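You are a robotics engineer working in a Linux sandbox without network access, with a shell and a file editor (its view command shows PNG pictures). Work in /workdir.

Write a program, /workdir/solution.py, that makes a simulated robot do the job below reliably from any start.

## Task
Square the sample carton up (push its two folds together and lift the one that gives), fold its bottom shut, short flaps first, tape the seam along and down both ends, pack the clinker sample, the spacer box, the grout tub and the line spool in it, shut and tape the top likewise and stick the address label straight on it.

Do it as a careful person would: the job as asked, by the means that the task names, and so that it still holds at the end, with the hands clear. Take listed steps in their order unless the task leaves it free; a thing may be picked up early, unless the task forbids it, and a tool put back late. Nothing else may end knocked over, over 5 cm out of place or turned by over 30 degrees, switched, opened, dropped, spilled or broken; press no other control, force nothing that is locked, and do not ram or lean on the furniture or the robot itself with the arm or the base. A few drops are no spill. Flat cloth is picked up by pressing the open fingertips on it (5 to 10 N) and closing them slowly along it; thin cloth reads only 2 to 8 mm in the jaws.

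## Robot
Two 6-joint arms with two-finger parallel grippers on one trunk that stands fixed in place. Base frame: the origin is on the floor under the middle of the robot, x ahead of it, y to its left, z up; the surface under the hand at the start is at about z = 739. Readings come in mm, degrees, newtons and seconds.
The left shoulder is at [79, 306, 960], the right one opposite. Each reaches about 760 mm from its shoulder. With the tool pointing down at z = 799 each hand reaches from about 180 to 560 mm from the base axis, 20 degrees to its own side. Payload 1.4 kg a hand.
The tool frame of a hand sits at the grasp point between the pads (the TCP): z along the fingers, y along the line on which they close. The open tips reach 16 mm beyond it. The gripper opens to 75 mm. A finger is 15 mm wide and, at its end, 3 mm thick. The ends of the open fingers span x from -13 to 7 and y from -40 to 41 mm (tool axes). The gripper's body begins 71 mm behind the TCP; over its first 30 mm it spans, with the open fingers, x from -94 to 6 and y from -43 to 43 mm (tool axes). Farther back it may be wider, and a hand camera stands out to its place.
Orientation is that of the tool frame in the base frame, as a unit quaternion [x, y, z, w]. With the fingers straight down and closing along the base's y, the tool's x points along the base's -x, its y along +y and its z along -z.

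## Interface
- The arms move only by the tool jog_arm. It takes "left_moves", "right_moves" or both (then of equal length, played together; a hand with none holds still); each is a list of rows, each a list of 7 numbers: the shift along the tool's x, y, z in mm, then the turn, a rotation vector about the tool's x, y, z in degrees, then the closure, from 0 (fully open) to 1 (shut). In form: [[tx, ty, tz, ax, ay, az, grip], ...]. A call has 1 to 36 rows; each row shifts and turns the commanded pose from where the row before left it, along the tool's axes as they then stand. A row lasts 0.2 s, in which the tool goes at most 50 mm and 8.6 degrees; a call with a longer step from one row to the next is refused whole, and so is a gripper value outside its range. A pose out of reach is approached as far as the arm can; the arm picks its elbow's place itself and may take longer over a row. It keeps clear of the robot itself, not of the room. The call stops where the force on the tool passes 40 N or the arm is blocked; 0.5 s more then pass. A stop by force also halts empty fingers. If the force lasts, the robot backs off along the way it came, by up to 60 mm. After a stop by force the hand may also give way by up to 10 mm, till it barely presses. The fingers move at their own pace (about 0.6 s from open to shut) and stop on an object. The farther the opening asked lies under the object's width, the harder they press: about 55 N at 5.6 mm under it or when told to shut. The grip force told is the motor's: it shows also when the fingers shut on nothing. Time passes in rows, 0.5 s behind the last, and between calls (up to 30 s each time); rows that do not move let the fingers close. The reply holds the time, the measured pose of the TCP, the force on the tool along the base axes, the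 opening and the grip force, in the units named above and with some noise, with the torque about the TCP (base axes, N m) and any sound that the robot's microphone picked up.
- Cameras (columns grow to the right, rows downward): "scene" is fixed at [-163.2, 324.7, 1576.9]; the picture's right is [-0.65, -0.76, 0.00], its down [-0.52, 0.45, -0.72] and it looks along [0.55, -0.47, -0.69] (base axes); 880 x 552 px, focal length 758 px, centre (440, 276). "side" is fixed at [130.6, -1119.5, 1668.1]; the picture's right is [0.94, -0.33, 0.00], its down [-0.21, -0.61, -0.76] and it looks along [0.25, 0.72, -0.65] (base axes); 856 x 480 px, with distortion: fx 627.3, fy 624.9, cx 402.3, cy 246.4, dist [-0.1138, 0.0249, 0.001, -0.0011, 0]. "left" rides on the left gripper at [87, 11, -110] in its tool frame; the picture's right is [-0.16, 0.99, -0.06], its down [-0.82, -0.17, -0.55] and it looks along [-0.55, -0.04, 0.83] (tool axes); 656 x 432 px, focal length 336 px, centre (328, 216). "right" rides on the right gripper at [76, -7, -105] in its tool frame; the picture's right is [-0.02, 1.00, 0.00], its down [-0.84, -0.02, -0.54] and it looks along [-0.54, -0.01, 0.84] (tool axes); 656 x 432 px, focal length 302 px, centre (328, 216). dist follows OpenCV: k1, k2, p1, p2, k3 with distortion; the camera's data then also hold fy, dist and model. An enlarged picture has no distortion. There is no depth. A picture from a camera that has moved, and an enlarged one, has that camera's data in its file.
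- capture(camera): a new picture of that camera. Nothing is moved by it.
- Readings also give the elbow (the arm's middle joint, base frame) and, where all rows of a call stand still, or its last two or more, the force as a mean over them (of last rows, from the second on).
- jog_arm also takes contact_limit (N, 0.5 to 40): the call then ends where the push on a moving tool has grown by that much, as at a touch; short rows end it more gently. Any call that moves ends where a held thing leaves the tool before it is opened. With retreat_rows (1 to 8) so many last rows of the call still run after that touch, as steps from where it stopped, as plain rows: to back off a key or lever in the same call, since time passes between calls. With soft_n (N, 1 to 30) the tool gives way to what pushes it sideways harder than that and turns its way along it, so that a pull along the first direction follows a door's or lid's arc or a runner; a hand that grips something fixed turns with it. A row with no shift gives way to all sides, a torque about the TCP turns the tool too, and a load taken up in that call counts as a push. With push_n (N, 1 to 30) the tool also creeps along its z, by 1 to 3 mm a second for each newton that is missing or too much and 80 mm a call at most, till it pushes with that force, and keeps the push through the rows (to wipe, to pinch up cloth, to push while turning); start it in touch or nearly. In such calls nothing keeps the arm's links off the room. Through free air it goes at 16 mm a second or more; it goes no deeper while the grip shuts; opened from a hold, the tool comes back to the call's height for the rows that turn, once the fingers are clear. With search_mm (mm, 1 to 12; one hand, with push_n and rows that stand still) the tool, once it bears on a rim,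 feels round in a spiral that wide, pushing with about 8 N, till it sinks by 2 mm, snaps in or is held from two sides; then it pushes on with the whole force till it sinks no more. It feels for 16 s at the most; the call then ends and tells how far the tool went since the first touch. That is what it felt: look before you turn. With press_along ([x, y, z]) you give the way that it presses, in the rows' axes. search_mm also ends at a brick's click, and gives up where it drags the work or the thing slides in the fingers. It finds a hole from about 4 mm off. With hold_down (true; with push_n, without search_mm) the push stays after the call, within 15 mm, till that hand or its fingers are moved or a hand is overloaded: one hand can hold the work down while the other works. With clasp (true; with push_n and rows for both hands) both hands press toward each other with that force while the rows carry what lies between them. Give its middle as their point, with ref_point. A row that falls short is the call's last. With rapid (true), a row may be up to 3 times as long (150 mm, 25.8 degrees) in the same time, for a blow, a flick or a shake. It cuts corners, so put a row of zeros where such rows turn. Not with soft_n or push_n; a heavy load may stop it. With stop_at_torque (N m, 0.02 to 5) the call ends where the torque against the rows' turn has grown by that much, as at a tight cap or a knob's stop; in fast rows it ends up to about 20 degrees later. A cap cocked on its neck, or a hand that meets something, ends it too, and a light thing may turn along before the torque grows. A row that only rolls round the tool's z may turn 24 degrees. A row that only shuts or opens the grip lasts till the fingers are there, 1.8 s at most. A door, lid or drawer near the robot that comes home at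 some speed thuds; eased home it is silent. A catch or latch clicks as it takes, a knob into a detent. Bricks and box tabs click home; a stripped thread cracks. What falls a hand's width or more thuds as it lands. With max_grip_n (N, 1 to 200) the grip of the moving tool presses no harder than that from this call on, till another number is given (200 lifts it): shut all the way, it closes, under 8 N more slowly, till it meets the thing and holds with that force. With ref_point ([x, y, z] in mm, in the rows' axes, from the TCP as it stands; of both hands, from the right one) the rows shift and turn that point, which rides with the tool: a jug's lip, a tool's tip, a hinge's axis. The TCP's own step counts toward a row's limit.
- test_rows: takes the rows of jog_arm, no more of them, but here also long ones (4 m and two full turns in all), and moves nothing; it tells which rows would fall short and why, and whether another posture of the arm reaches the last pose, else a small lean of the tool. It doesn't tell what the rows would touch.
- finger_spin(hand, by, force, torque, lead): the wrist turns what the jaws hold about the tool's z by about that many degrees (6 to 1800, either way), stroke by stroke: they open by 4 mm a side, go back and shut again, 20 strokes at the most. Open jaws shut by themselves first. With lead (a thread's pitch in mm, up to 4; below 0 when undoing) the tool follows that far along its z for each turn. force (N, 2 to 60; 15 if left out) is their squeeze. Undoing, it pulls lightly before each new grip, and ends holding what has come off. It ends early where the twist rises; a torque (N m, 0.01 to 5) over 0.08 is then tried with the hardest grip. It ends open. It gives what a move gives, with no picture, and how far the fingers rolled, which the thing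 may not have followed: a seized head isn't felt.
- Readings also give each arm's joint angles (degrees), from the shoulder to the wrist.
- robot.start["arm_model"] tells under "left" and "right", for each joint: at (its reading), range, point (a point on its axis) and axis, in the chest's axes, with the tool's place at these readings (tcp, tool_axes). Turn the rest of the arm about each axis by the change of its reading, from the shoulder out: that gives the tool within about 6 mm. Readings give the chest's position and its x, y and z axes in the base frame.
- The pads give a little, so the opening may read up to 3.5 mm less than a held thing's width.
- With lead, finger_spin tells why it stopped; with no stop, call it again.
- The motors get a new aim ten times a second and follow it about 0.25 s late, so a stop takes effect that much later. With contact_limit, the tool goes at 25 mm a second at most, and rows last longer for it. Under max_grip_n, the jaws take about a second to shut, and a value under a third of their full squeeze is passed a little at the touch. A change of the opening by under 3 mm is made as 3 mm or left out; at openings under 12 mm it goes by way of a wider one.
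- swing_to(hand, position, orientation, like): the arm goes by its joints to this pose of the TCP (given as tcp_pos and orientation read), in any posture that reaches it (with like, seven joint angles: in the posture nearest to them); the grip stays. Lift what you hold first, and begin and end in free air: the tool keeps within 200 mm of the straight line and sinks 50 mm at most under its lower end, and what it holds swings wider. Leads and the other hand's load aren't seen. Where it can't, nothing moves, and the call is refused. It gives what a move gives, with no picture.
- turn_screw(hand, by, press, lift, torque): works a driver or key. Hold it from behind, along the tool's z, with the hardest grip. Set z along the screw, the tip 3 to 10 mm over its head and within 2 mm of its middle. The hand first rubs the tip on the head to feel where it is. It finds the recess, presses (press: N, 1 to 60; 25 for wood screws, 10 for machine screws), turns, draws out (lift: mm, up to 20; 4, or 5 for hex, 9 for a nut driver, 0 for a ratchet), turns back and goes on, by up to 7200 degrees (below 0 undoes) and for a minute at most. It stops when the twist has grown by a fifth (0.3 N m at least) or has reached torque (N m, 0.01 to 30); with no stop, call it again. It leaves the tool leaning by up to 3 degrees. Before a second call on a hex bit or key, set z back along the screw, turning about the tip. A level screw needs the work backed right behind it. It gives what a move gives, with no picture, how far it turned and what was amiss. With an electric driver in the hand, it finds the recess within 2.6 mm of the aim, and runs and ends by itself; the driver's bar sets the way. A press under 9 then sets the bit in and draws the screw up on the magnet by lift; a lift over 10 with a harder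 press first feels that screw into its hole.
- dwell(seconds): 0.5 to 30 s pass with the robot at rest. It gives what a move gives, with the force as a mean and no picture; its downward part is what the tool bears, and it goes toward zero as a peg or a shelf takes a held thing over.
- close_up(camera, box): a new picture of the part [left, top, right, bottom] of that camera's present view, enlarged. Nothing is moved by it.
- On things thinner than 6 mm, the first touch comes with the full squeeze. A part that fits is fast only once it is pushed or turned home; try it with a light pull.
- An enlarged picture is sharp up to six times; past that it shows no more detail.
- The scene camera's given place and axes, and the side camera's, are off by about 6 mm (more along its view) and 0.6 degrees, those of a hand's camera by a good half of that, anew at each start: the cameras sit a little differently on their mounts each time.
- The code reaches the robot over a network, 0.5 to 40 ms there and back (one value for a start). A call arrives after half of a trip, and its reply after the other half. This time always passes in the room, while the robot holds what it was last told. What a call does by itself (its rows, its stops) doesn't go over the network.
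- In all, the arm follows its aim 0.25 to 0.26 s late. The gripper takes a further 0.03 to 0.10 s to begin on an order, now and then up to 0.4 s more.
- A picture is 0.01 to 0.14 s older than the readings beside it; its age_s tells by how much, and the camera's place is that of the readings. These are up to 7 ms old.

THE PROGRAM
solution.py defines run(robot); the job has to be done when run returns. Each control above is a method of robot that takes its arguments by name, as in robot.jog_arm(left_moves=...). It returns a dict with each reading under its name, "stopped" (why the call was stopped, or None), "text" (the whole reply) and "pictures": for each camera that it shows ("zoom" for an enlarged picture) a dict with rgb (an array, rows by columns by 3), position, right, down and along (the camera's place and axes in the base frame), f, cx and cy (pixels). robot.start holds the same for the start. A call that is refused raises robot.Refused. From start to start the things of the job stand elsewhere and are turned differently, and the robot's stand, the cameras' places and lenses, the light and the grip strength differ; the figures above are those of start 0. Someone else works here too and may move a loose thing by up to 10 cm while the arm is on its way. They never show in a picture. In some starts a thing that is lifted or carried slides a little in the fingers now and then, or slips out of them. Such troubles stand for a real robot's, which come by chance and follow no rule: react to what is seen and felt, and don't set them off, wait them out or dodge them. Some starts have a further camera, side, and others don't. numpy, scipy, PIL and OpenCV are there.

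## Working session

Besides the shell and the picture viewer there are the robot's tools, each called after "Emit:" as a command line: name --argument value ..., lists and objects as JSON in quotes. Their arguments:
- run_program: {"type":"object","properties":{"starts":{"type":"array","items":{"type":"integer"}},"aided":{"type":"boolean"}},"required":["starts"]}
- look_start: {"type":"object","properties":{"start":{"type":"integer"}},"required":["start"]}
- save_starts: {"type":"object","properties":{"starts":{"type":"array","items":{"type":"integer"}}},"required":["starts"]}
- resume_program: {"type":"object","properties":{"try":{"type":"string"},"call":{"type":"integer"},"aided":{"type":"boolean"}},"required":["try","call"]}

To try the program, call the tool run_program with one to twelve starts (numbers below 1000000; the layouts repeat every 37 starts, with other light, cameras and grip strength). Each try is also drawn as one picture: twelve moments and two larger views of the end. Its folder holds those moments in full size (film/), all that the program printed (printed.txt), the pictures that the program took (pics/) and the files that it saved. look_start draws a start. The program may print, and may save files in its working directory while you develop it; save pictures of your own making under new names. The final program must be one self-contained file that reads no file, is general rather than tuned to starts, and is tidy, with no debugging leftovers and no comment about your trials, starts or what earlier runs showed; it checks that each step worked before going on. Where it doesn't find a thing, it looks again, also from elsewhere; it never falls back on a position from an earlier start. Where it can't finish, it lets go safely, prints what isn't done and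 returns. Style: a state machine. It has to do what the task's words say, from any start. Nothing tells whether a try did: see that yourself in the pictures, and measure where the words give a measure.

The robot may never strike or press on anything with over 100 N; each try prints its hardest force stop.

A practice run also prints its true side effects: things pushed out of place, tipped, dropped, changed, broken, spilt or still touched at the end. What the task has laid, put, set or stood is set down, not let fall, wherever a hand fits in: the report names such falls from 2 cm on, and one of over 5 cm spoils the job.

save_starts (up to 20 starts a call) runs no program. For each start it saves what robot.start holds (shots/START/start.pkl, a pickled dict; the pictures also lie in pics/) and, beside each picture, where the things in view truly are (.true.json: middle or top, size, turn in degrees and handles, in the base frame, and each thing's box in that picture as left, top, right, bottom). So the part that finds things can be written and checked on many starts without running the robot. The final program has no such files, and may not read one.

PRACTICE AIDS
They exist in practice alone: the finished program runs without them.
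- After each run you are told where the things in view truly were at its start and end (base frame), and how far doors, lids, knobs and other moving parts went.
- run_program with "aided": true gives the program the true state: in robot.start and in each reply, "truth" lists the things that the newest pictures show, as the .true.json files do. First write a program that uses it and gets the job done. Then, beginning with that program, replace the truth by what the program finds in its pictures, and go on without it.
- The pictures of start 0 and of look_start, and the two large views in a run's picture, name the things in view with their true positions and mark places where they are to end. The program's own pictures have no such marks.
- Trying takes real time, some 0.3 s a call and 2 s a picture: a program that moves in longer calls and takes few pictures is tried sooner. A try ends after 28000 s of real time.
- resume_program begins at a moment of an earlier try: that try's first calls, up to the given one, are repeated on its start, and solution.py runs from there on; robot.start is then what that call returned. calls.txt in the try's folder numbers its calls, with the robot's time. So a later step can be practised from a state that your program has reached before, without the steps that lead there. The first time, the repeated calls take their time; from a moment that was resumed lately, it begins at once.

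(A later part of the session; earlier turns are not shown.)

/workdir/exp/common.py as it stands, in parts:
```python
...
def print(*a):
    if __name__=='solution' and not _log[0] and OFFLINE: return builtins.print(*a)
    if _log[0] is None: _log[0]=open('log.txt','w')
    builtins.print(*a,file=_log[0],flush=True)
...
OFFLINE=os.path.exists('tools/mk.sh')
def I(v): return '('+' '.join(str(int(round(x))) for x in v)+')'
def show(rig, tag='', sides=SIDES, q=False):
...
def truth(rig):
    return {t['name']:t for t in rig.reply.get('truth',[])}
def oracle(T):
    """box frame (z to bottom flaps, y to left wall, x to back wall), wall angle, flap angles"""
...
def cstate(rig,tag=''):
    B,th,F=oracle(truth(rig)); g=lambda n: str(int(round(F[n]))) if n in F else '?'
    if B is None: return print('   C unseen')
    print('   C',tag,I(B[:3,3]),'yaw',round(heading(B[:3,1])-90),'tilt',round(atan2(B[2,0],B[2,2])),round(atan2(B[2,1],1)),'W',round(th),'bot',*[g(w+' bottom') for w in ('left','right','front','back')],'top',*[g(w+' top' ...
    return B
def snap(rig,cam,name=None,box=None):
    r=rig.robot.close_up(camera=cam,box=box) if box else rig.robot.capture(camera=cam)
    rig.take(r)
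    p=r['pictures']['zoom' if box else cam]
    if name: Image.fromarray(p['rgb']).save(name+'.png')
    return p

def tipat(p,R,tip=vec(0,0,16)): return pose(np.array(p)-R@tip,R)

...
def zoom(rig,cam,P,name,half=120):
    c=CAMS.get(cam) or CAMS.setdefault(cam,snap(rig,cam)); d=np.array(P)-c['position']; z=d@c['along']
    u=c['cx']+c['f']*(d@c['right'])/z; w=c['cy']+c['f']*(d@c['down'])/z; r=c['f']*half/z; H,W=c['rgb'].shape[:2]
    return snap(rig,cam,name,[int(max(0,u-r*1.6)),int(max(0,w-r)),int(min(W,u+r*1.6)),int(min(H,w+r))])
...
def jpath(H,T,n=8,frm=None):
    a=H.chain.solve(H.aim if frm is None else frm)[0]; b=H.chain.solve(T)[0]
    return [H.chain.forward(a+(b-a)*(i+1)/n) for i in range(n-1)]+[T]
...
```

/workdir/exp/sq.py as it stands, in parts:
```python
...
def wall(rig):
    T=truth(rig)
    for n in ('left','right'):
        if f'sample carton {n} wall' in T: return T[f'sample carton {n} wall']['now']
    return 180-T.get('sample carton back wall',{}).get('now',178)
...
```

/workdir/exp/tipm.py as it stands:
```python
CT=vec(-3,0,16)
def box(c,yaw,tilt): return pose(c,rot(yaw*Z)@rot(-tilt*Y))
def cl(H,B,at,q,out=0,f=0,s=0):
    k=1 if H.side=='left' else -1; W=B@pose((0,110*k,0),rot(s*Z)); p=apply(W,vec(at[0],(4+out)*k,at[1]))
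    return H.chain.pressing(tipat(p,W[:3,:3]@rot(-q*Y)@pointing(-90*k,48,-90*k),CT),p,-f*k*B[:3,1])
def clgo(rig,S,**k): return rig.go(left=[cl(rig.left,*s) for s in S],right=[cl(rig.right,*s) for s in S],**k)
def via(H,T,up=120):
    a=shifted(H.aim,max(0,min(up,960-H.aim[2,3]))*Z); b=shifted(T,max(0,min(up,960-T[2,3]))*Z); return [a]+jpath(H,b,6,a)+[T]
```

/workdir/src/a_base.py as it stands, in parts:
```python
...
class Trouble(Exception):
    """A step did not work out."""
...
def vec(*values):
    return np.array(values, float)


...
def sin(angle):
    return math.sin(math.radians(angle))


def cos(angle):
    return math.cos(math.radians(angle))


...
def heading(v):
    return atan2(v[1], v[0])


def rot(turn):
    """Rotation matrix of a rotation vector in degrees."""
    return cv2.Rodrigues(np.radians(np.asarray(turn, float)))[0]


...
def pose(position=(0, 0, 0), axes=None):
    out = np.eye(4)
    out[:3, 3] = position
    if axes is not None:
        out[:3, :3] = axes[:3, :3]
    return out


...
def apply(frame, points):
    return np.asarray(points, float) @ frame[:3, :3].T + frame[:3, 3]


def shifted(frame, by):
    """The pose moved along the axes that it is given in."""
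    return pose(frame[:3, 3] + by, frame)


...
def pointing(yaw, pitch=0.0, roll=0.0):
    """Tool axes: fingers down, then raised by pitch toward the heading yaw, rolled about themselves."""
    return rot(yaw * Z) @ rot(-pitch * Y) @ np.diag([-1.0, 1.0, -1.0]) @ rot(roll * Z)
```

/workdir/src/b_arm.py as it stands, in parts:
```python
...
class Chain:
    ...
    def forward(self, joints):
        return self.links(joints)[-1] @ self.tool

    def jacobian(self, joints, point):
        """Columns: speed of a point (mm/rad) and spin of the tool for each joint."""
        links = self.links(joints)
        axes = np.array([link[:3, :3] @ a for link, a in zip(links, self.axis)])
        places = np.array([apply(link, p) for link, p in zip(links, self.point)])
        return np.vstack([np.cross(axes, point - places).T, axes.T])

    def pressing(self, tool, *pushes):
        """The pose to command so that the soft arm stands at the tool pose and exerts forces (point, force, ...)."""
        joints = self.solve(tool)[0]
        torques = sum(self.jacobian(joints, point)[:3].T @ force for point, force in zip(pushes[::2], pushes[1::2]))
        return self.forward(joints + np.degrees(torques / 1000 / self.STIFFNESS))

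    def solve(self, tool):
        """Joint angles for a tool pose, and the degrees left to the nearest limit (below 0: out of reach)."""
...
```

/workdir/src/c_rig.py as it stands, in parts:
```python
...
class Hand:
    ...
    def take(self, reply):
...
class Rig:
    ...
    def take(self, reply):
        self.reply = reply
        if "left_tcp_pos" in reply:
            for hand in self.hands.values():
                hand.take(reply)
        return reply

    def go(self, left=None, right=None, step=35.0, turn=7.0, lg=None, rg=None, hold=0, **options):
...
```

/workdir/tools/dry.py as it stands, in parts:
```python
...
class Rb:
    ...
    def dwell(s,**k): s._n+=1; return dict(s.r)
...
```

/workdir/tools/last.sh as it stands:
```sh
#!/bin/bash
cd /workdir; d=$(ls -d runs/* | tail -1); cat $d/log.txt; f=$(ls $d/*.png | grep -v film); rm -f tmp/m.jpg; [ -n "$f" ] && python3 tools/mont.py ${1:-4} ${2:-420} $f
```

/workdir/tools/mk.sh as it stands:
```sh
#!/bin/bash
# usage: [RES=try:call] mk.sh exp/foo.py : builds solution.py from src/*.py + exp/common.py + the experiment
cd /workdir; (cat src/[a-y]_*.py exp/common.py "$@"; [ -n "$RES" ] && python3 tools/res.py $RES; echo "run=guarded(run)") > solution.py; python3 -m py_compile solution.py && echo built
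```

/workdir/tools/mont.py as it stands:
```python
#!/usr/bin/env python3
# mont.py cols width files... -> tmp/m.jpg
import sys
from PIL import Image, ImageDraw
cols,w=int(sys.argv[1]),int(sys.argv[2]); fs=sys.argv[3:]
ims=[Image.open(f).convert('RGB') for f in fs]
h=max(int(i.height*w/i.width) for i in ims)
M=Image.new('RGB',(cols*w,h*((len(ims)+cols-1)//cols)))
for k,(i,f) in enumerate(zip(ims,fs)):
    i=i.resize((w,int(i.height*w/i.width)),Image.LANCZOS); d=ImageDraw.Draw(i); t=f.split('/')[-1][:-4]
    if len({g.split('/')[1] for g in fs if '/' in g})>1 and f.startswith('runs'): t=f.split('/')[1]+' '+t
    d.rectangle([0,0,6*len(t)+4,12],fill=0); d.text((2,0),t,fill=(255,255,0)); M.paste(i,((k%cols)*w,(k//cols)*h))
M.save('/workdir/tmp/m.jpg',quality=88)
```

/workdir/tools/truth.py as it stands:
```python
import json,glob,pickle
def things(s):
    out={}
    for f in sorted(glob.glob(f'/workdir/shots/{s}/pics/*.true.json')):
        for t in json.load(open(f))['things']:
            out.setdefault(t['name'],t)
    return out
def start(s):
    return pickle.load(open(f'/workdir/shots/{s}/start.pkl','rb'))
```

```bash
cd /workdir && tools/last.sh
```

```text
   C  (357 -145 815) yaw 5 tilt 90 0 W 73 bot 0 0 0 0 top 1 0 ? -1
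#47 c L(341 -22 838) e(1 15 -14) a(3 2 2) F(-1 6 1) w0 R(359 -271 832) e(9 -16 -7) a(-4 -2 -1) F(0 -6 -1) w0
   C  (357 -142 815) yaw 5 tilt 90 0 W 72 bot 0 0 0 0 top 1 0 ? -1
   C  (468 -132 820) yaw -4 tilt 90 -5 W 58 bot 0 0 ? 0 top 1 0 0 -1
   C  (467 -131 810) yaw -5 tilt 90 0 W 63 bot 0 0 ? 0 top 1 0 0 ?
   C  (467 -131 810) yaw -5 tilt 90 0 W 63 bot 0 0 ? 0 top 1 0 ? -1
#55 c L(466 -11 830) e(19 20 -1) a(1 -1 5) F(1 6 2) w0 R(439 -249 817) e(9 -18 -4) a(-2 0 -5) F(-1 -5 -1) w0
   C  (463 -127 818) yaw -5 tilt 90 -4 W 61 bot 0 0 0 0 top 1 0 ? -1
#59 half L(456 -41 925) e(1 0 3) a(0 -1 0) F(0 0 0) w0 R(420 -243 918) e(-1 -2 0) a(0 0 0) F(-2 1 0) w0
   C  (458 -100 813) yaw -10 tilt 90 0 W 69 bot 0 0 ? 0 top 1 0 ? -1
#61 up L(442 -43 907) e(1 -2 6) a(0 -1 0) F(-2 1 0) w0 R(410 -245 905) e(0 0 4) a(0 -1 0) F(-1 0 0) w0
   C  (458 -100 813) yaw -10 tilt 90 0 W 69 bot 0 0 ? 0 top 1 0 ? -1
#63 down L(442 -47 904) e(1 -5 18) a(-2 0 0) F(1 0 4) w0 R(409 -248 902) e(-1 -3 16) a(1 0 -1) F(-1 -3 6) w0
   C  (458 -102 812) yaw -10 tilt 90 0 W 67 bot 0 0 ? 0 top 1 0 ? -1
   C  (458 -101 806) yaw -11 tilt 90 0 W 58 bot 0 0 0 0 top 1 0 ? ?
   C  (458 -101 806) yaw -11 tilt 90 0 W 58 bot 0 0 0 0 top 1 0 ? ?
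   C  (458 -101 806) yaw -11 tilt 90 0 W 58 bot 0 0 0 0 top 1 0 ? ?
#69 end L(458 13 878) e(0 -4 4) a(-1 0 0) F(0 0 0) w0 R(402 -300 876) e(0 1 1) a(0 0 0) F(-1 1 0) w0
```

View /workdir/tmp/m.jpg

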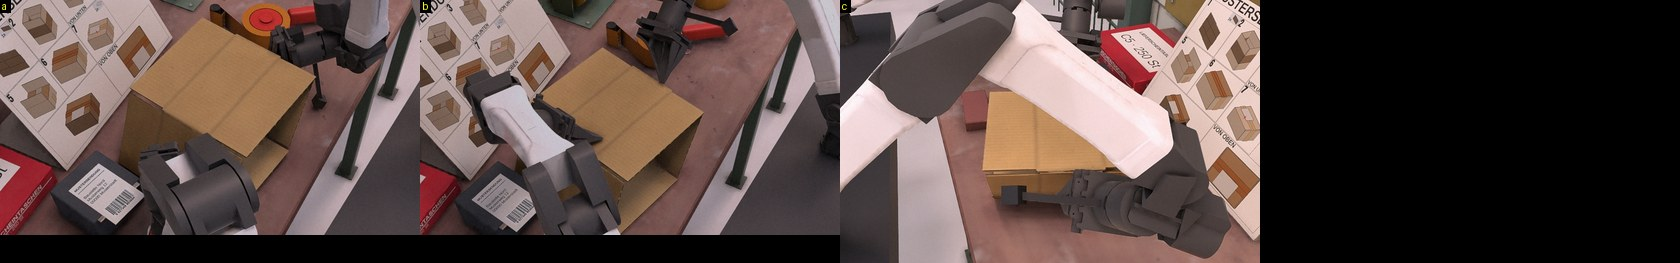

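```bash
cd /workdir
cat > exp/e10.py <<'E'
def run(robot):
    rig=Rig(robot); R=rig.right; L=rig.left
    snap(rig,'side'); B,th,_=oracle(truth(rig))
    if OFFLINE: B,th=box((458,-101,806),-11,90),58
    y0=heading(B[:3,1])-90; P=apply(B,80*vec(sin(th),-cos(th),0)+vec(2,0,95))
    T=pose(P,pointing(y0,66,-90))
    rig.go(left=via(L,pose((400,150,980),pointing(-40,40))),right=via(R,T@pose((0,0,-60))),rg=.1); show(rig,'pre','r',True)
    rig.go(right=T,step=10,hold=2); cstate(rig); snap(rig,'right','a')
    rig.go(rg=1); show(rig,'shut','r'); snap(rig,'side'); cstate(rig)
    c=vec(410,-140,735+131); E=apply(box(c,-10,0),(82,0,95)); path=[]
    for t in np.linspace(0,1,9)[1:]:
        a=90*t; p=P+(E-P)*t; p[2]=735+8+164*cos(a)+226*sin(a); path.append(pose(p,pointing(y0+(-10-y0)*t,max(16,90-a-5) if a>19 else 66,-90)))
    rig.go(right=path[:4],step=15,hold=2); cstate(rig); show(rig,'half','r')
    rig.go(right=path[4:],step=15,hold=2); cstate(rig); show(rig,'up','r')
    rig.go(right=shifted(path[-1],-12*Z),hold=3); cstate(rig); show(rig,'down','r'); zoom(rig,'side',c,'b',220)
    rig.go(rg=.6,hold=4); cstate(rig); rig.go(rg=1); show(rig,'held','r'); B=cstate(rig)
E
RES=25:69 tools/mk.sh exp/sq.py exp/tipm.py exp/e10.py; python3 tools/dry.py 25:69 2>&1| tail -3 | cut -c1-200
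```

```text
built
  File "/workdir/solution.py", line 270, in go
    raise Trouble(f"the {s} hand cannot reach {tool[:3, 3].round()} {joints.round()} {spare:.1f}")
solution.Trouble: the left hand cannot reach [457.  17. 903.] [20. 73. 23. 87. 41. 14.] -2.4
```

```bash
cd /workdir && sed -i 's/left=via(L,pose((400,150,980)/left=jpath(L,pose((400,150,980)/' exp/e10.py; RES=25:69 tools/mk.sh exp/sq.py exp/tipm.py exp/e10.py; python3 tools/dry.py 25:69 2>&1| tail -3 | cut -c1-200
```

```text
built
  File "/workdir/solution.py", line 270, in go
    raise Trouble(f"the {s} hand cannot reach {tool[:3, 3].round()} {joints.round()} {spare:.1f}")
solution.Trouble: the right hand cannot reach [ 402. -300.  960.] [-19.  40.  72.  91.  45. -12.] -3.0
```

```bash
cd /workdir && python3 - <<'E'
p='exp/tipm.py'; s=open(p).read()
s=s[:s.index('def via')]+'''def raised(H,T,z):
    q=H.chain.solve(T)[0]
    for i in range(40):
        p=H.chain.forward(q)[:3,3]
        if p[2]>z-1: break
        q[1:3]+=np.degrees(np.linalg.lstsq(np.vstack([H.chain.jacobian(q,p)[:3,1:3],30*np.eye(2)]),[0,0,min(10,z-p[2]),0,0],rcond=None)[0]); q[2]=max(q[2],27)
    return H.chain.forward(q)
def via(H,T,z=960):
    a=raised(H,H.aim,z); b=raised(H,T,z); return [a]+jpath(H,b,6,a)+[T]
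'''
open(p,'w').write(s)
E
RES=25:69 tools/mk.sh exp/sq.py exp/tipm.py exp/e10.py; python3 tools/dry.py 25:69 2>&1| tail -1 | cut -c1-200
```

```text
built
dry ok
```

Emit:
resume_program --try "025_start4" --call 68 --aided true

```text
start 4: the program ran to its end; ended at 148 s after 21 calls; force stops 0; side effects: sample carton back bottom is still touched; picture: runs/026_start4/film.png
truly, at the start (base frame, mm): sample carton middle [358.0, -124.0, 737.0], turned -82.0 degrees; clinker sample middle [323.0, 127.0, 747.0], turned -91.0 degrees; sample carton inside top [314.0, -130.0, 818.0], turned -82.0 degrees; spacer box middle [471.0, 233.0, 753.0], turned 93.0 degrees; grout tub middle [590.0, 248.0, 753.0], turned -60.0 degrees; line spool middle [436.0, 146.0, 752.0], turned -93.0 degrees; address label middle [537.0, 104.0, 810.0], turned -95.0 degrees; sample carton left bottom flap middle [268.0, -107.0, 743.0], turned to 0.0 degrees (shut 90.0, open 0.0); sample carton left wall middle [354.0, -94.0, 743.0], turned to 2.0 degrees (shut 90.0, open 0.0); sample carton front bottom flap middle [268.0, -137.0, 737.0], turned to 0.0 degrees (shut 90.0, open 0.0); sample carton left top flap middle [441.0, -82.0, 743.0], turned to 0.0 degrees (shut 90.0, open 0.0); sample carton front top flap middle [449.0, -112.0, 737.0], turned to 0.0 degrees (shut 90.0, open 0.0); sample carton back bottom flap middle [290.0, -295.0, 746.0], turned to 0.0 degrees (shut 90.0, open 0.0); sample carton back wall middle [380.0, -283.0, 746.0], turned to 178.0 degrees (shut 90.0, open 0.0); sample carton right bottom flap middle [298.0, -325.0, 739.0], turned to -0.0 degrees (shut 90.0, open 0.0); sample carton right wall middle [385.0, -313.0, 739.0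], turned to 2.0 degrees (shut 90.0, open 0.0)
truly, at the end (base frame, mm): sample carton middle [370.0, -78.0, 862.0], turned -103.0 degrees; clinker sample middle [323.0, 127.0, 747.0], turned -91.0 degrees; sample carton inside top [437.0, -94.0, 924.0], turned -103.0 degrees; spacer box middle [471.0, 233.0, 753.0], turned 93.0 degrees; grout tub middle [590.0, 248.0, 753.0], turned -60.0 degrees; line spool middle [428.0, 117.0, 761.0], turned -54.0 degrees; address label middle [537.0, 104.0, 810.0], turned -95.0 degrees; sample carton back bottom flap middle [488.0, -147.0, 986.0], turned to 4.3 degrees (shut 90.0, open 0.0); sample carton back wall middle [511.0, -152.0, 898.0], turned to 104.3 degrees (shut 90.0, open 0.0); sample carton right bottom flap middle [395.0, -219.0, 965.0], turned to -0.5 degrees (shut 90.0, open 0.0); sample carton right wall middle [414.0, -224.0, 880.0], turned to 75.7 degrees (shut 90.0, open 0.0); sample carton left bottom flap middle [447.0, -2.0, 965.0], turned to 0.0 degrees (shut 90.0, open 0.0); sample carton back top flap middle [532.0, -157.0, 809.0], turned to -0.8 degrees (shut 90.0, open 0.0); sample carton front bottom flap middle [350.0, -74.0, 951.0], turned to 1.2 degrees (shut 90.0, open 0.0); sample carton left wall middle [467.0, -6.0, 880.0], turned to 75.7 degrees (shut 90.0, open 0.0); sample carton right top flap middle [434.0, -228.0, 795.0], turned to -0.0 degrees (shut 90.0, open 0.0)
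truly, parts that move: sample carton left bottom flap turns from 90 (shut) to 0 (open) degrees: 0 at the start, 0 to 0 on the way, 0 at the end; sample carton left wall turns from 90 (shut) to 0 (open) degrees: 2 at the start, 2 to 79.6 on the way, 75.7 at the end; sample carton front bottom flap turns from 90 (shut) to 0 (open) degrees: 0 at the start, 0 to 1.3 on the way, 1.2 at the end; sample carton left top flap turns from 90 (shut) to 0 (open) degrees: 0 at the start, 0 to 1.3 on the way, 1.3 at the end; sample carton front top flap turns from 90 (shut) to 0 (open) degrees: 0 at the start, 0 to 0.5 on the way, 0.5 at the end; sample carton back bottom flap turns from 90 (shut) to 0 (open) degrees: 0 at the start, -17.3 to 12.4 on the way, 4.3 at the end; sample carton back wall turns from 90 (shut) to 0 (open) degrees: 178 at the start, 100.4 to 178 on the way, 104.3 at the end; sample carton right bottom flap turns from 90 (shut) to 0 (open) degrees: -0 at the start, -0.5 to -0 on the way, -0.5 at the end
```

```bash
cd /workdir && tools/last.sh
```

```text
#72 pre R(304 -116 900) e(1 -2 0) a(0 0 0) F(0 -1 0) w68 q(68 12 138 9 154 -24)
   C  (460 -105 804) yaw -18 tilt 90 0 W 55 bot 0 0 1 2 top ? 0 ? -1
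#77 shut R(358 -129 883) e(1 -5 7) a(-1 -2 -2) F(0 0 1) w3
   C  (462 -109 803) yaw -18 tilt 88 0 W 52 bot 0 0 1 -17 top ? 0 ? -1
   C  (437 -117 888) yaw -15 tilt 46 -3 W 71 bot 0 0 1 -5 top ? 0 ? -1
#80 half R(422 -140 1016) e(-2 0 -3) a(0 0 0) F(-1 -1 -1) w3
   C  (456 -117 879) yaw -16 tilt 12 0 W 79 bot 0 0 1 8 top ? 0 ? -1
#82 up R(502 -150 988) e(11 5 20) a(3 -5 -1) F(1 -1 4) w3
   C  (458 -117 874) yaw -16 tilt 9 0 W 80 bot 0 0 1 12 top ? 0 ? -1
#84 down R(506 -150 979) e(16 5 22) a(2 -6 -1) F(3 0 5) w3
   C  (450 -117 879) yaw -15 tilt 11 0 W 78 bot 0 0 1 2 top ? 0 ? -1
#90 held R(494 -156 963) e(4 -1 6) a(0 -2 -1) F(0 0 1) w3
   C  (440 -115 880) yaw -13 tilt 13 0 W 76 bot 0 0 1 4 top ? 0 ? -1
```

View /workdir/tmp/m.jpg

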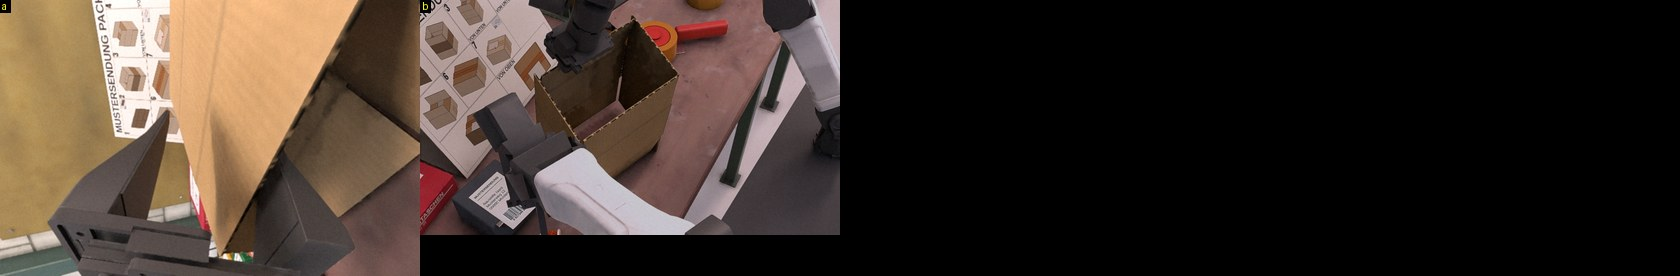

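```bash
cd /workdir
cat > exp/e11.py <<'E'
def run(robot):
    rig=Rig(robot); R=rig.right; L=rig.left
    rig.go(right=shifted(R.aim,25*X+5*Z),rg=0,step=8,hold=3); cstate(rig)
    rig.go(right=raised(R,R.aim,1040),step=12); snap(rig,'side'); B=cstate(rig)
    if OFFLINE: B=box((470,-120,866),-13,0)
    th=wall(rig) if not OFFLINE else 78
    def sp(H,a,r=55):
        k=1 if H is L else -1; p=apply(B,(0,k*(110-r*sin(a)+6*cos(a)),46.5+r*cos(a)+6*sin(a)))
        return tipat(p,B[:3,:3]@rot(-(32 if k>0 else 15)*Y)@pointing(-90*k,20,-90*k),CT)
    rig.go(left=via(L,sp(L,-25),1040),right=via(R,sp(R,-25),1040),lg=1,rg=1); show(rig,'pre'); cstate(rig)
    a0=-25
    for top in (45,90,120,145):
        A=np.linspace(a0,top,8); rig.go(left=[sp(L,a) for a in A],right=[sp(R,a) for a in A],step=10,hold=3); show(rig,f'f{top}'); cstate(rig)
        if top in(90,145): zoom(rig,'side',B[:3,3],f'a{top}',220)
        a0=max(-10,top-110); A=np.linspace(top,a0,8); rig.go(left=[sp(L,a) for a in A],right=[sp(R,a) for a in A],step=15,hold=3); cstate(rig,'rest')
    rig.take(robot.dwell(seconds=20)); cstate(rig); show(rig,'end'); zoom(rig,'side',B[:3,3],'b',220)
E
tail -2 runs/026_start4/calls.txt; RES=26:90 tools/mk.sh exp/sq.py exp/tipm.py exp/e11.py; python3 tools/dry.py 26:90 2>&1| tail -3 | cut -c1-200
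```

```text
88 147.0 s test_rows
89 147.9 s jog_arm
built
dry ok
```

Emit:
resume_program --try "026_start4" --call 89 --aided true

```text
start 4: the program ran to its end; ended at 207 s after 28 calls; force stops 0; side effects: sample carton left bottom is still touched; sample carton right bottom is still touched; picture: runs/027_start4/film.png
truly, at the start (base frame, mm): sample carton middle [358.0, -124.0, 737.0], turned -82.0 degrees; clinker sample middle [323.0, 127.0, 747.0], turned -91.0 degrees; sample carton inside top [314.0, -130.0, 818.0], turned -82.0 degrees; spacer box middle [471.0, 233.0, 753.0], turned 93.0 degrees; grout tub middle [590.0, 248.0, 753.0], turned -60.0 degrees; line spool middle [436.0, 146.0, 752.0], turned -93.0 degrees; address label middle [537.0, 104.0, 810.0], turned -95.0 degrees; sample carton left bottom flap middle [268.0, -107.0, 743.0], turned to 0.0 degrees (shut 90.0, open 0.0); sample carton left wall middle [354.0, -94.0, 743.0], turned to 2.0 degrees (shut 90.0, open 0.0); sample carton front bottom flap middle [268.0, -137.0, 737.0], turned to 0.0 degrees (shut 90.0, open 0.0); sample carton left top flap middle [441.0, -82.0, 743.0], turned to 0.0 degrees (shut 90.0, open 0.0); sample carton front top flap middle [449.0, -112.0, 737.0], turned to 0.0 degrees (shut 90.0, open 0.0); sample carton back bottom flap middle [290.0, -295.0, 746.0], turned to 0.0 degrees (shut 90.0, open 0.0); sample carton back wall middle [380.0, -283.0, 746.0], turned to 178.0 degrees (shut 90.0, open 0.0); sample carton right bottom flap middle [298.0, -325.0, 739.0], turned to -0.0 degrees (shut 90.0, open 0.0); sample carton right wall middle [385.0, -313.0, 739.0], turned to 2.0 degrees (shut 90.0, open 0.0)
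truly, at the end (base frame, mm): sample carton middle [362.0, -126.0, 866.0], turned -87.0 degrees; clinker sample middle [323.0, 127.0, 747.0], turned -91.0 degrees; sample carton inside top [444.0, -122.0, 911.0], turned -87.0 degrees; spacer box middle [471.0, 233.0, 753.0], turned 93.0 degrees; grout tub middle [590.0, 248.0, 753.0], turned -60.0 degrees; line spool middle [428.0, 117.0, 761.0], turned -54.0 degrees; address label middle [537.0, 104.0, 810.0], turned -95.0 degrees; sample carton right bottom flap middle [454.0, -223.0, 939.0], turned to 49.3 degrees (shut 90.0, open 0.0); sample carton left bottom flap middle [436.0, -33.0, 954.0], turned to 4.3 degrees (shut 90.0, open 0.0); sample carton back bottom flap middle [533.0, -157.0, 956.0], turned to -14.4 degrees (shut 90.0, open 0.0); sample carton left wall middle [437.0, -30.0, 866.0], turned to 75.3 degrees (shut 90.0, open 0.0); sample carton right wall middle [448.0, -253.0, 866.0], turned to 75.3 degrees (shut 90.0, open 0.0); sample carton front bottom flap middle [361.0, -126.0, 958.0], turned to -1.4 degrees (shut 90.0, open 0.0); sample carton back wall middle [522.0, -158.0, 866.0], turned to 104.7 degrees (shut 90.0, open 0.0); sample carton left top flap middle [437.0, -30.0, 779.0], turned to 0.2 degrees (shut 90.0, open 0.0); sample carton right top flap middle [447.0, -254.0, 779.0], turned to -1.4 degrees (shut 90.0, open 0.0)
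truly, parts that move: sample carton left bottom flap turns from 90 (shut) to 0 (open) degrees: 0 at the start, 0 to 15.4 on the way, 4.3 at the end; sample carton left wall turns from 90 (shut) to 0 (open) degrees: 2 at the start, 2 to 79.6 on the way, 75.3 at the end; sample carton front bottom flap turns from 90 (shut) to 0 (open) degrees: 0 at the start, -1.9 to 1.3 on the way, -1.4 at the end; sample carton left top flap turns from 90 (shut) to 0 (open) degrees: 0 at the start, 0 to 1.3 on the way, 0.2 at the end; sample carton front top flap turns from 90 (shut) to 0 (open) degrees: 0 at the start, 0 to 2 on the way, 2 at the end; sample carton back bottom flap turns from 90 (shut) to 0 (open) degrees: 0 at the start, -32.4 to 12.4 on the way, -14.4 at the end; sample carton back wall turns from 90 (shut) to 0 (open) degrees: 178 at the start, 100.4 to 178 on the way, 104.7 at the end; sample carton right bottom flap turns from 90 (shut) to 0 (open) degrees: -0 at the start, -0.5 to 65.6 on the way, 49.3 at the end
```

```bash
cd /workdir && tools/last.sh
```

```text
   C  (472 -122 868) yaw -13 tilt 1 0 W 76 bot 0 0 1 2 top ? 0 2 -1
   C  (474 -123 866) yaw -13 tilt 0 0 W 76 bot 0 0 1 2 top ? ? ? -1
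#97 pre L(499 19 975) e(2 -1 3) a(0 -1 0) F(2 -1 0) w0 R(437 -262 975) e(2 0 1) a(0 0 0) F(-1 0 0) w0
   C  (474 -123 866) yaw -13 tilt 0 0 W 76 bot 0 0 1 2 top 0 0 ? ?
#99 f45 L(496 -17 974) e(14 25 7) a(3 -2 3) F(0 5 1) w0 R(447 -222 978) e(-3 -22 8) a(-4 0 -2) F(-2 -6 3) w0
   C  (476 -124 866) yaw -13 tilt 0 0 W 76 bot 10 15 0 -2 top 0 0 ? ?
   C rest (471 -123 866) yaw -10 tilt 0 0 W 75 bot 2 3 0 -1 top 0 0 ? ?
#103 f90 L(512 -28 956) e(34 34 26) a(3 -6 5) F(2 7 5) w0 R(461 -202 962) e(7 -22 29) a(-3 -4 -2) F(-3 -6 12) w0
   C  (479 -125 866) yaw -10 tilt 0 0 W 75 bot 15 46 -2 -13 top 0 0 ? ?
   C rest (457 -133 866) yaw -5 tilt 0 0 W 79 bot 3 22 -2 -2 top 0 0 ? ?
#109 f120 L(523 -30 941) e(44 27 39) a(1 -9 6) F(3 5 7) w0 R(474 -199 952) e(21 -14 47) a(0 -8 -2) F(-3 -6 17) w0
   C  (482 -129 865) yaw -5 tilt -1 0 W 76 bot 14 61 -2 -22 top 0 -1 ? ?
   C rest (448 -137 866) yaw -1 tilt 0 0 W 78 bot 4 32 -2 -9 top 0 -1 ? ?
#113 f145 L(525 -33 941) e(43 11 59) a(-3 -10 5) F(1 5 13) w0 R(479 -197 948) e(29 1 63) a(3 -10 -1) F(-5 -5 20) w0
   C  (476 -131 864) yaw 0 tilt -1 0 W 73 bot 9 65 -2 -32 top 0 -3 ? ?
   C rest (442 -142 866) yaw 3 tilt 0 0 W 75 bot 4 49 -2 -14 top 0 -1 ? ?
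   C  (442 -142 866) yaw 3 tilt 0 0 W 75 bot 4 49 -1 -14 top 0 -1 ? ?
#117 end L(484 -32 964) e(0 2 -9) a(1 1 0) F(0 0 -1) w0 R(450 -208 976) e(2 0 1) a(0 -1 0) F(0 0 0) w0
```

View /workdir/tmp/m.jpg

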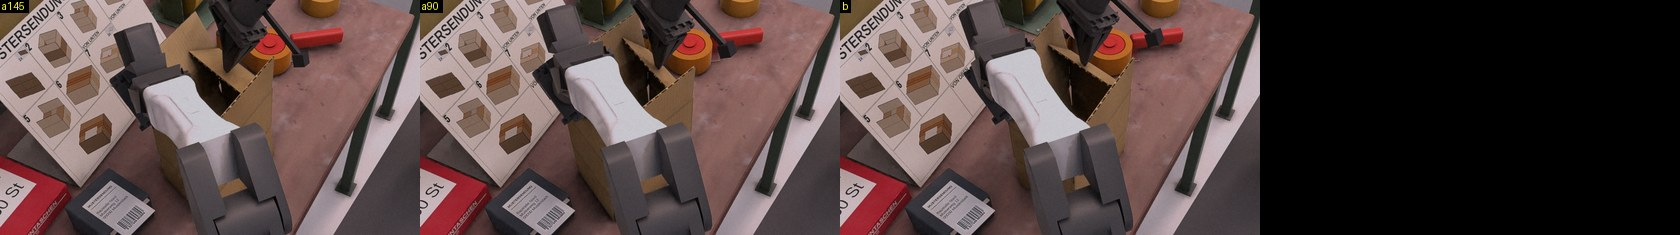

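```bash
cd /workdir
cat > exp/e11.py <<'E'
def run(robot):
    rig=Rig(robot); R=rig.right; L=rig.left
    snap(rig,'side'); B=cstate(rig)
    if OFFLINE: B=box((474,-123,866),-13,0)
    def sp(H,a,F=0*X,r=68):
        k=1 if H is L else -1; W=B@pose((0,110*k,46.5),rot(-7*Z)); p=apply(W,(0,k*(-r*sin(a)+6*cos(a)),r*cos(a)+6*sin(a)))
        return H.chain.pressing(tipat(p,W[:3,:3]@pointing(-90*k+(20 if k>0 else -15),55,0),vec(-13+min(20,max(0,a)/3),0,16)),p,F)
    rig.go(left=via(L,sp(L,-25),1040),right=via(R,sp(R,-25),1040),lg=1,rg=1); show(rig,'pre'); cstate(rig)
    def to(A):
        for a in A:
            rig.go(left=sp(L,a,-L.force),right=sp(R,a,-R.force),step=8,hold=3); _,th,F=oracle(truth(rig)); g=lambda n:F.get(n+' bottom',np.nan)
            print(a,'W',th,'flaps',np.array([g(n) for n in ('left','right','front','back')]),I(L.force@B[:3,:3]),I(R.force@B[:3,:3]))
    to((0,15,30,45,60)); zoom(rig,'side',B[:3,3]+60*Z,'a',130); to((75,90,90)); zoom(rig,'side',B[:3,3]+60*Z,'b',130); to((75,60,45,30,60,90,105,120,120)); zoom(rig,'side',B[:3,3]+60*Z,'c',130); to((105,90,75,60,45))
    rig.go(left=shifted(L.aim,60*Z+60*Y),right=shifted(R.aim,60*Z-60*Y)); cstate(rig)
    rig.take(robot.dwell(seconds=20)); cstate(rig); show(rig,'end'); zoom(rig,'side',B[:3,3]+60*Z,'d',130)
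E
sed -n 92,97p runs/027_start4/calls.txt; RES=27:94 tools/mk.sh exp/sq.py exp/tipm.py exp/e11.py; python3 tools/dry.py 27:94 2>&1| grep -v flaps| tail -3 | cut -c1-200
```

```text
92 149.9 s test_rows
93 151.8 s jog_arm
94 151.8 s capture
95 151.9 s test_rows
96 156.8 s jog_arm
97 156.8 s test_rows
built
dry ok
```

Emit:
resume_program --try "027_start4" --call 94 --aided true

```text
start 4: the program ran to its end; ended at 226 s after 55 calls; force stops 0; side effects: none; picture: runs/028_start4/film.png
truly, at the start (base frame, mm): sample carton middle [358.0, -124.0, 737.0], turned -82.0 degrees; clinker sample middle [323.0, 127.0, 747.0], turned -91.0 degrees; sample carton inside top [314.0, -130.0, 818.0], turned -82.0 degrees; spacer box middle [471.0, 233.0, 753.0], turned 93.0 degrees; grout tub middle [590.0, 248.0, 753.0], turned -60.0 degrees; line spool middle [436.0, 146.0, 752.0], turned -93.0 degrees; address label middle [537.0, 104.0, 810.0], turned -95.0 degrees; sample carton left bottom flap middle [268.0, -107.0, 743.0], turned to 0.0 degrees (shut 90.0, open 0.0); sample carton left wall middle [354.0, -94.0, 743.0], turned to 2.0 degrees (shut 90.0, open 0.0); sample carton front bottom flap middle [268.0, -137.0, 737.0], turned to 0.0 degrees (shut 90.0, open 0.0); sample carton left top flap middle [441.0, -82.0, 743.0], turned to 0.0 degrees (shut 90.0, open 0.0); sample carton front top flap middle [449.0, -112.0, 737.0], turned to 0.0 degrees (shut 90.0, open 0.0); sample carton back bottom flap middle [290.0, -295.0, 746.0], turned to 0.0 degrees (shut 90.0, open 0.0); sample carton back wall middle [380.0, -283.0, 746.0], turned to 178.0 degrees (shut 90.0, open 0.0); sample carton right bottom flap middle [298.0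, -325.0, 739.0], turned to -0.0 degrees (shut 90.0, open 0.0); sample carton right wall middle [385.0, -313.0, 739.0], turned to 2.0 degrees (shut 90.0, open 0.0)
truly, at the end (base frame, mm): sample carton middle [421.0, -141.0, 866.0], turned -33.0 degrees; clinker sample middle [323.0, 127.0, 747.0], turned -91.0 degrees; sample carton inside top [465.0, -72.0, 911.0], turned -33.0 degrees; spacer box middle [471.0, 233.0, 753.0], turned 93.0 degrees; grout tub middle [590.0, 248.0, 753.0], turned -60.0 degrees; line spool middle [428.0, 117.0, 761.0], turned -54.0 degrees; address label middle [537.0, 104.0, 810.0], turned -95.0 degrees; sample carton left bottom flap middle [407.0, -63.0, 954.0], turned to 1.0 degrees (shut 90.0, open 0.0); sample carton front bottom flap middle [421.0, -141.0, 958.0], turned to -0.1 degrees (shut 90.0, open 0.0); sample carton back bottom flap middle [580.0, -105.0, 958.0], turned to -0.5 degrees (shut 90.0, open 0.0); sample carton right bottom flap middle [593.0, -185.0, 954.0], turned to -1.2 degrees (shut 90.0, open 0.0); sample carton left wall middle [407.0, -62.0, 866.0], turned to 44.4 degrees (shut 90.0, open 0.0); sample carton back wall middle [579.0, -105.0, 866.0], turned to 135.6 degrees (shut 90.0, open 0.0); sample carton right wall middle [593.0, -184.0, 866.0], turned to 44.4 degrees (shut 90.0, open 0.0); sample carton left top flap middle [407.0, -61.0, 779.0], turned to -0.6 degrees (shut 90.0, open 0.0); label feeder middle [563.0, 102.0, 772.0], turned -95.0 degrees
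truly, parts that move: sample carton left bottom flap turns from 90 (shut) to 0 (open) degrees: 0 at the start, 0 to 9.2 on the way, 1 at the end; sample carton left wall turns from 90 (shut) to 0 (open) degrees: 2 at the start, 2 to 75.7 on the way, 44.4 at the end; sample carton front bottom flap turns from 90 (shut) to 0 (open) degrees: 0 at the start, -8.2 to 1.2 on the way, -0.1 at the end; sample carton left top flap turns from 90 (shut) to 0 (open) degrees: 0 at the start, -0.6 to 0.2 on the way, -0.6 at the end; sample carton front top flap turns from 90 (shut) to 0 (open) degrees: 0 at the start, -8.1 to 1.4 on the way, 1 at the end; sample carton back bottom flap turns from 90 (shut) to 0 (open) degrees: 0 at the start, -8.9 to 4.3 on the way, -0.5 at the end; sample carton back wall turns from 90 (shut) to 0 (open) degrees: 178 at the start, 104.3 to 178 on the way, 135.6 at the end; sample carton right bottom flap turns from 90 (shut) to 0 (open) degrees: -0 at the start, -2.4 to 3 on the way, -1.2 at the end
```

```bash
cd /workdir && tools/last.sh
```

```text
   C  (474 -123 866) yaw -13 tilt 0 0 W 76 bot 0 0 1 2 top ? ? ? -1
#97 pre L(511 36 973) e(0 -1 3) a(0 -1 0) F(-2 0 0) w0 R(427 -279 974) e(1 0 3) a(0 0 0) F(-2 0 -1) w0
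   C  (474 -123 866) yaw -13 tilt 0 0 W 76 bot 0 0 1 2 top 0 0 ? ?
0 W 75.7 flaps [ 0.  -0.5  1.2  1.5] (1 0 0) (0 0 0)
15 W 65.1 flaps [3.3 3.  0.9 1. ] (0 1 0) (-1 -1 0)
30 W 44.2 flaps [ 3.3  3.  -0.6 -0.4] (2 1 0) (0 -1 0)
45 W 34.3 flaps [ 3.   2.9 -1.  -0.9] (-1 1 0) (0 -1 1)
60 W 25.8 flaps [ 2.9  1.2 -1.4 -1.8] (-2 2 1) (1 -1 2)
75 W 19.599999999999994 flaps [ 4.6  1.  -3.4 -4.2] (-2 3 4) (0 -2 4)
90 W 14.400000000000006 flaps [ 6.   0.2 -5.3 -4.5] (-3 4 8) (-1 -3 9)
90 W 13.099999999999994 flaps [ 6.2  0.1 -5.5 -4.4] (-4 6 11) (-1 -4 13)
75 W 16.5 flaps [ 6.6 -0.1 -5.6 -4.9] (-4 4 10) (0 -1 1)
60 W 20.0 flaps [ 6.8 -0.1 -5.6 -4.9] (-1 1 6) (1 0 0)
45 W 33.6 flaps [ 4.4  0.6 -2.3 -4.3] (0 0 3) (0 0 -1)
30 W 43.7 flaps [ 4.1  0.7 -1.5 -4. ] (2 0 0) (1 0 0)
60 W 28.3 flaps [ 3.2  1.5 -1.6 -4.1] (-2 1 -1) (-1 -1 0)
90 W 15.300000000000011 flaps [ 5.2 -1.  -4.3 -4.9] (-2 2 3) (0 -2 4)
105 W 11.400000000000006 flaps [ 6.9 -2.4 -6.3 -4.8] (-3 4 9) (0 -3 11)
120 W 12.2 flaps [ 7.  -1.3 -6.3 -7.1] (-4 3 16) (0 0 0)
120 W 13.400000000000006 flaps [ 7.1 -1.3 -6.4 -7.9] (-5 4 21) (0 0 0)
105 W 17.19999999999999 flaps [ 8.1 -1.3 -7.1 -7.9] (-6 4 22) (1 0 -1)
90 W 19.3 flaps [ 8.7 -1.3 -7.6 -8.9] (-4 2 20) (0 -1 -2)
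75 W 17.7 flaps [ 9.2 -1.3 -8.2 -7.8] (2 -1 15) (-1 0 -1)
60 W 36.8 flaps [ 1.5 -1.2 -0.2 -0.6] (-1 0 0) (0 0 -1)
45 W 43.8 flaps [ 1.  -1.2 -0.1 -0.5] (-2 0 -1) (0 0 -1)
   C  (500 -123 866) yaw 57 tilt 0 0 W 44 bot 1 -1 0 0 top -1 ? ? ?
   C  (500 -123 866) yaw 57 tilt 0 0 W 44 bot 1 -1 0 0 top -1 ? ? ?
#148 end L(490 14 1033) e(1 -1 -6) a(0 1 0) F(0 0 0) w0 R(459 -259 1043) e(-3 -1 0) a(0 0 0) F(-1 0 0) w0
```

View /workdir/tmp/m.jpg

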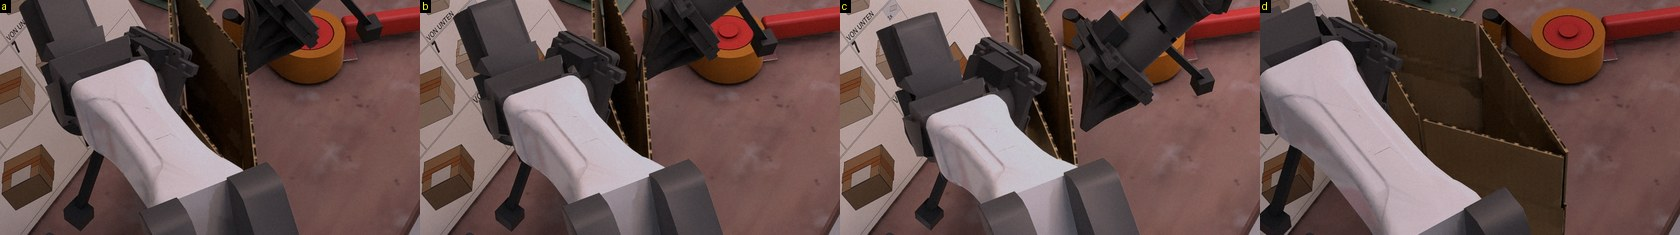

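```bash
cd /workdir
cat > exp/e12.py <<'E'
def run(robot):
    rig=Rig(robot); R=rig.right; L=rig.left
    snap(rig,'side'); B,th,_=oracle(truth(rig))
    if OFFLINE: B,th=box((462,-109,803),-18,90),52
    y0=heading(B[:3,1])-90; B=box(B[:3,3],y0,90); C=apply(B,-80*vec(sin(th),-cos(th),0)); C[2]=735; F=box(C,y0,90)
    lp=lambda a,z: tipat(apply(F,(z,a,0)),pointing(y0-90,50,-90),tip)
    roof=lambda a,dy=0: pose(apply(F,(6+160*sin(a),-160*cos(a)+dy,95)),pointing(y0,70,-90))
    rig.go(left=via(L,lp(135,15),850)); rig.go(left=lp(114,2),step=8,hold=1)
    rig.go(right=[roof(a) for a in (60,75,90,105,118)],step=15,hold=2); cstate(rig); show(rig,'118')
    rig.go(left=[lp(160,30),lp(260,90)])
    rig.go(right=[roof(a,160*cos(a)+75) for a in (130,145,158)],step=12,hold=2); cstate(rig); show(rig,'158','r'); zoom(rig,'scene',C,'a',220)
    rig.go(right=[shifted(roof(a,160*cos(a)+75*(a-90)/68),(158-a)*.2*Z) for a in (145,130,110,90)],step=15,hold=2); snap(rig,'side'); cstate(rig); show(rig,'90','r')
    P=R.aim[:3,3].copy(); c=vec(420,-140,735+131); E=apply(box(c,-10,0),(82,0,95)); path=[]
    for t in np.linspace(0,1,9)[1:]:
        a=90*t; p=P+(E-P)*t; p[2]=735+14+164*cos(a)+226*sin(a); path.append(pose(p,pointing(y0+(-10-y0)*t,min(70,max(16,90-a-5)),-90)))
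    rig.go(right=path,step=15,hold=2); cstate(rig); show(rig,'up','r')
    rig.go(right=shifted(R.aim,25*X),rg=0,step=8,hold=3)
    rig.go(right=raised(R,R.aim,1040),step=12); snap(rig,'side'); B=cstate(rig); show(rig,'free','r')
    if OFFLINE: B=box((460,-140,866),-13,0)
    def sp(H,a,F=0*X,r=68):
        k=1 if H is L else -1; W=B@pose((0,110*k,46.5)); p=apply(W,(0,k*(-r*sin(a)+6*cos(a)),r*cos(a)+6*sin(a)))
        return H.chain.pressing(tipat(p,W[:3,:3]@pointing(-90*k+(20 if k>0 else -20),55,0),vec(-13+min(20,max(0,a)/3),0,16)),p,F)
    rig.go(left=via(L,sp(L,-25),1040),right=via(R,sp(R,-25),1040),lg=1,rg=1); show(rig,'pre'); cstate(rig)
    def to(A):
        for a in A:
            rig.go(left=sp(L,a,-L.force),right=sp(R,a,-R.force),step=8,hold=3); _,th,F=oracle(truth(rig)); g=lambda n:F.get(n+' bottom',np.nan)
            print(a,'W',round(th),'flaps',np.array([g(n) for n in ('left','right','front','back')]),I(L.force@B[:3,:3]),I(R.force@B[:3,:3]))
            if abs(th-90)>25 and not OFFLINE: raise Trouble('shear')
    to((0,15,30,45,60,75,90,90)); zoom(rig,'side',B[:3,3]+60*Z,'b',130); show(rig); to((75,60,45,30,60,90,105,120,120)); zoom(rig,'side',B[:3,3]+60*Z,'c',130); to((105,90,75,60,45))
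    rig.go(left=shifted(L.aim,60*Z+60*Y),right=shifted(R.aim,60*Z-60*Y)); cstate(rig)
    rig.take(robot.dwell(seconds=20)); cstate(rig); show(rig,'end'); zoom(rig,'side',B[:3,3]+60*Z,'d',130)
E
sed -n 75,79p runs/026_start4/calls.txt; RES=26:77 tools/mk.sh exp/sq.py exp/tipm.py exp/e12.py; python3 tools/dry.py 26:77 2>&1| grep -v flaps| tail -3 | cut -c1-200
```

```text
75 136.3 s test_rows
76 137.4 s jog_arm
77 137.4 s capture
78 137.5 s test_rows
79 140.8 s jog_arm
built
  File "/workdir/solution.py", line 270, in go
    raise Trouble(f"the {s} hand cannot reach {tool[:3, 3].round()} {joints.round()} {spare:.1f}")
solution.Trouble: the left hand cannot reach [488.  86. 805.] [ 12.  88.  14.  89.  40. -10.] -15.1
```

```bash
cd /workdir && sed -i 's/pointing(y0-90,50,-90)/pointing(y0-65,52,-90)/' exp/e12.py; RES=26:77 tools/mk.sh exp/sq.py exp/tipm.py exp/e12.py; python3 tools/dry.py 26:77 2>&1| grep -v flaps| tail -3 | cut -c1-200
```

```text
built
dry ok
```

Emit:
resume_program --try "026_start4" --call 77 --aided true

```text
start 4: the program ran to its end; ended at 235 s after 76 calls; force stops 0; side effects: none; picture: runs/029_start4/film.png
truly, at the start (base frame, mm): sample carton middle [358.0, -124.0, 737.0], turned -82.0 degrees; clinker sample middle [323.0, 127.0, 747.0], turned -91.0 degrees; sample carton inside top [314.0, -130.0, 818.0], turned -82.0 degrees; spacer box middle [471.0, 233.0, 753.0], turned 93.0 degrees; grout tub middle [590.0, 248.0, 753.0], turned -60.0 degrees; line spool middle [436.0, 146.0, 752.0], turned -93.0 degrees; address label middle [537.0, 104.0, 810.0], turned -95.0 degrees; sample carton left bottom flap middle [268.0, -107.0, 743.0], turned to 0.0 degrees (shut 90.0, open 0.0); sample carton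 left wall middle [354.0, -94.0, 743.0], turned to 2.0 degrees (shut 90.0, open 0.0); sample carton front bottom flap middle [268.0, -137.0, 737.0], turned to 0.0 degrees (shut 90.0, open 0.0); sample carton left top flap middle [441.0, -82.0, 743.0], turned to 0.0 degrees (shut 90.0, open 0.0); sample carton front top flap middle [449.0, -112.0, 737.0], turned to 0.0 degrees (shut 90.0, open 0.0); sample carton back bottom flap middle [290.0, -295.0, 746.0], turned to 0.0 degrees (shut 90.0, open 0.0); sample carton back wall middle [380.0, -283.0, 746.0], turned to 178.0 degrees (shut 90.0, open 0.0); sample carton right bottom flap middle [298.0, -325.0, 739.0], turned to -0.0 degrees (shut 90.0, open 0.0); sample carton right wall middle [385.0, -313.0, 739.0], turned to 2.0 degrees (shut 90.0, open 0.0)
truly, at the end (base frame, mm): sample carton middle [380.0, -49.0, 866.0], turned -106.0 degrees; clinker sample middle [323.0, 127.0, 747.0], turned -91.0 degrees; sample carton inside top [459.0, -71.0, 911.0], turned -106.0 degrees; spacer box middle [471.0, 233.0, 753.0], turned 93.0 degrees; grout tub middle [590.0, 248.0, 753.0], turned -60.0 degrees; line spool middle [428.0, 117.0, 761.0], turned -54.0 degrees; address label middle [537.0, 105.0, 810.0], turned -96.0 degrees; sample carton left bottom flap middle [484.0, 20.0, 951.0], turned to 19.5 degrees (shut 90.0, open 0.0); sample carton front bottom flap middle [380.0, -49.0, 958.0], turned to 0.0 degrees (shut 90.0, open 0.0); sample carton right bottom flap middle [437.0, -154.0, 940.0], turned to 48.6 degrees (shut 90.0, open 0.0); sample carton back bottom flap middle [536.0, -102.0, 958.0], turned to -1.4 degrees (shut 90.0, open 0.0); sample carton left wall middle [488.0, 32.0, 866.0], turned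 to 86.9 degrees (shut 90.0, open 0.0); sample carton right wall middle [427.0, -183.0, 866.0], turned to 86.9 degrees (shut 90.0, open 0.0); sample carton back wall middle [535.0, -102.0, 866.0], turned to 93.1 degrees (shut 90.0, open 0.0); sample carton left top flap middle [488.0, 32.0, 779.0], turned to 0.2 degrees (shut 90.0, open 0.0); sample carton right top flap middle [427.0, -183.0, 779.0], turned to 0.3 degrees (shut 90.0, open 0.0)
truly, parts that move: sample carton left bottom flap turns from 90 (shut) to 0 (open) degrees: 0 at the start, 0 to 33.9 on the way, 19.5 at the end; sample carton left wall turns from 90 (shut) to 0 (open) degrees: 2 at the start, 2 to 135 on the way, 86.9 at the end; sample carton front bottom flap turns from 90 (shut) to 0 (open) degrees: 0 at the start, 0 to 1.3 on the way, 0 at the end; sample carton left top flap turns from 90 (shut) to 0 (open) degrees: 0 at the start, 0 to 1.3 on the way, 0.2 at the end; sample carton front top flap turns from 90 (shut) to 0 (open) degrees: 0 at the start, -7 to 3.5 on the way, 2.3 at the end; sample carton back bottom flap turns from 90 (shut) to 0 (open) degrees: 0 at the start, -17.4 to 7.9 on the way, -1.4 at the end; sample carton back wall turns from 90 (shut) to 0 (open) degrees: 178 at the start, 45 to 178 on the way, 93.1 at the end; sample carton right bottom flap turns from 90 (shut) to 0 (open) degrees: -0 at the start, -0.5 to 92.2 on the way, 48.6 at the end
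```

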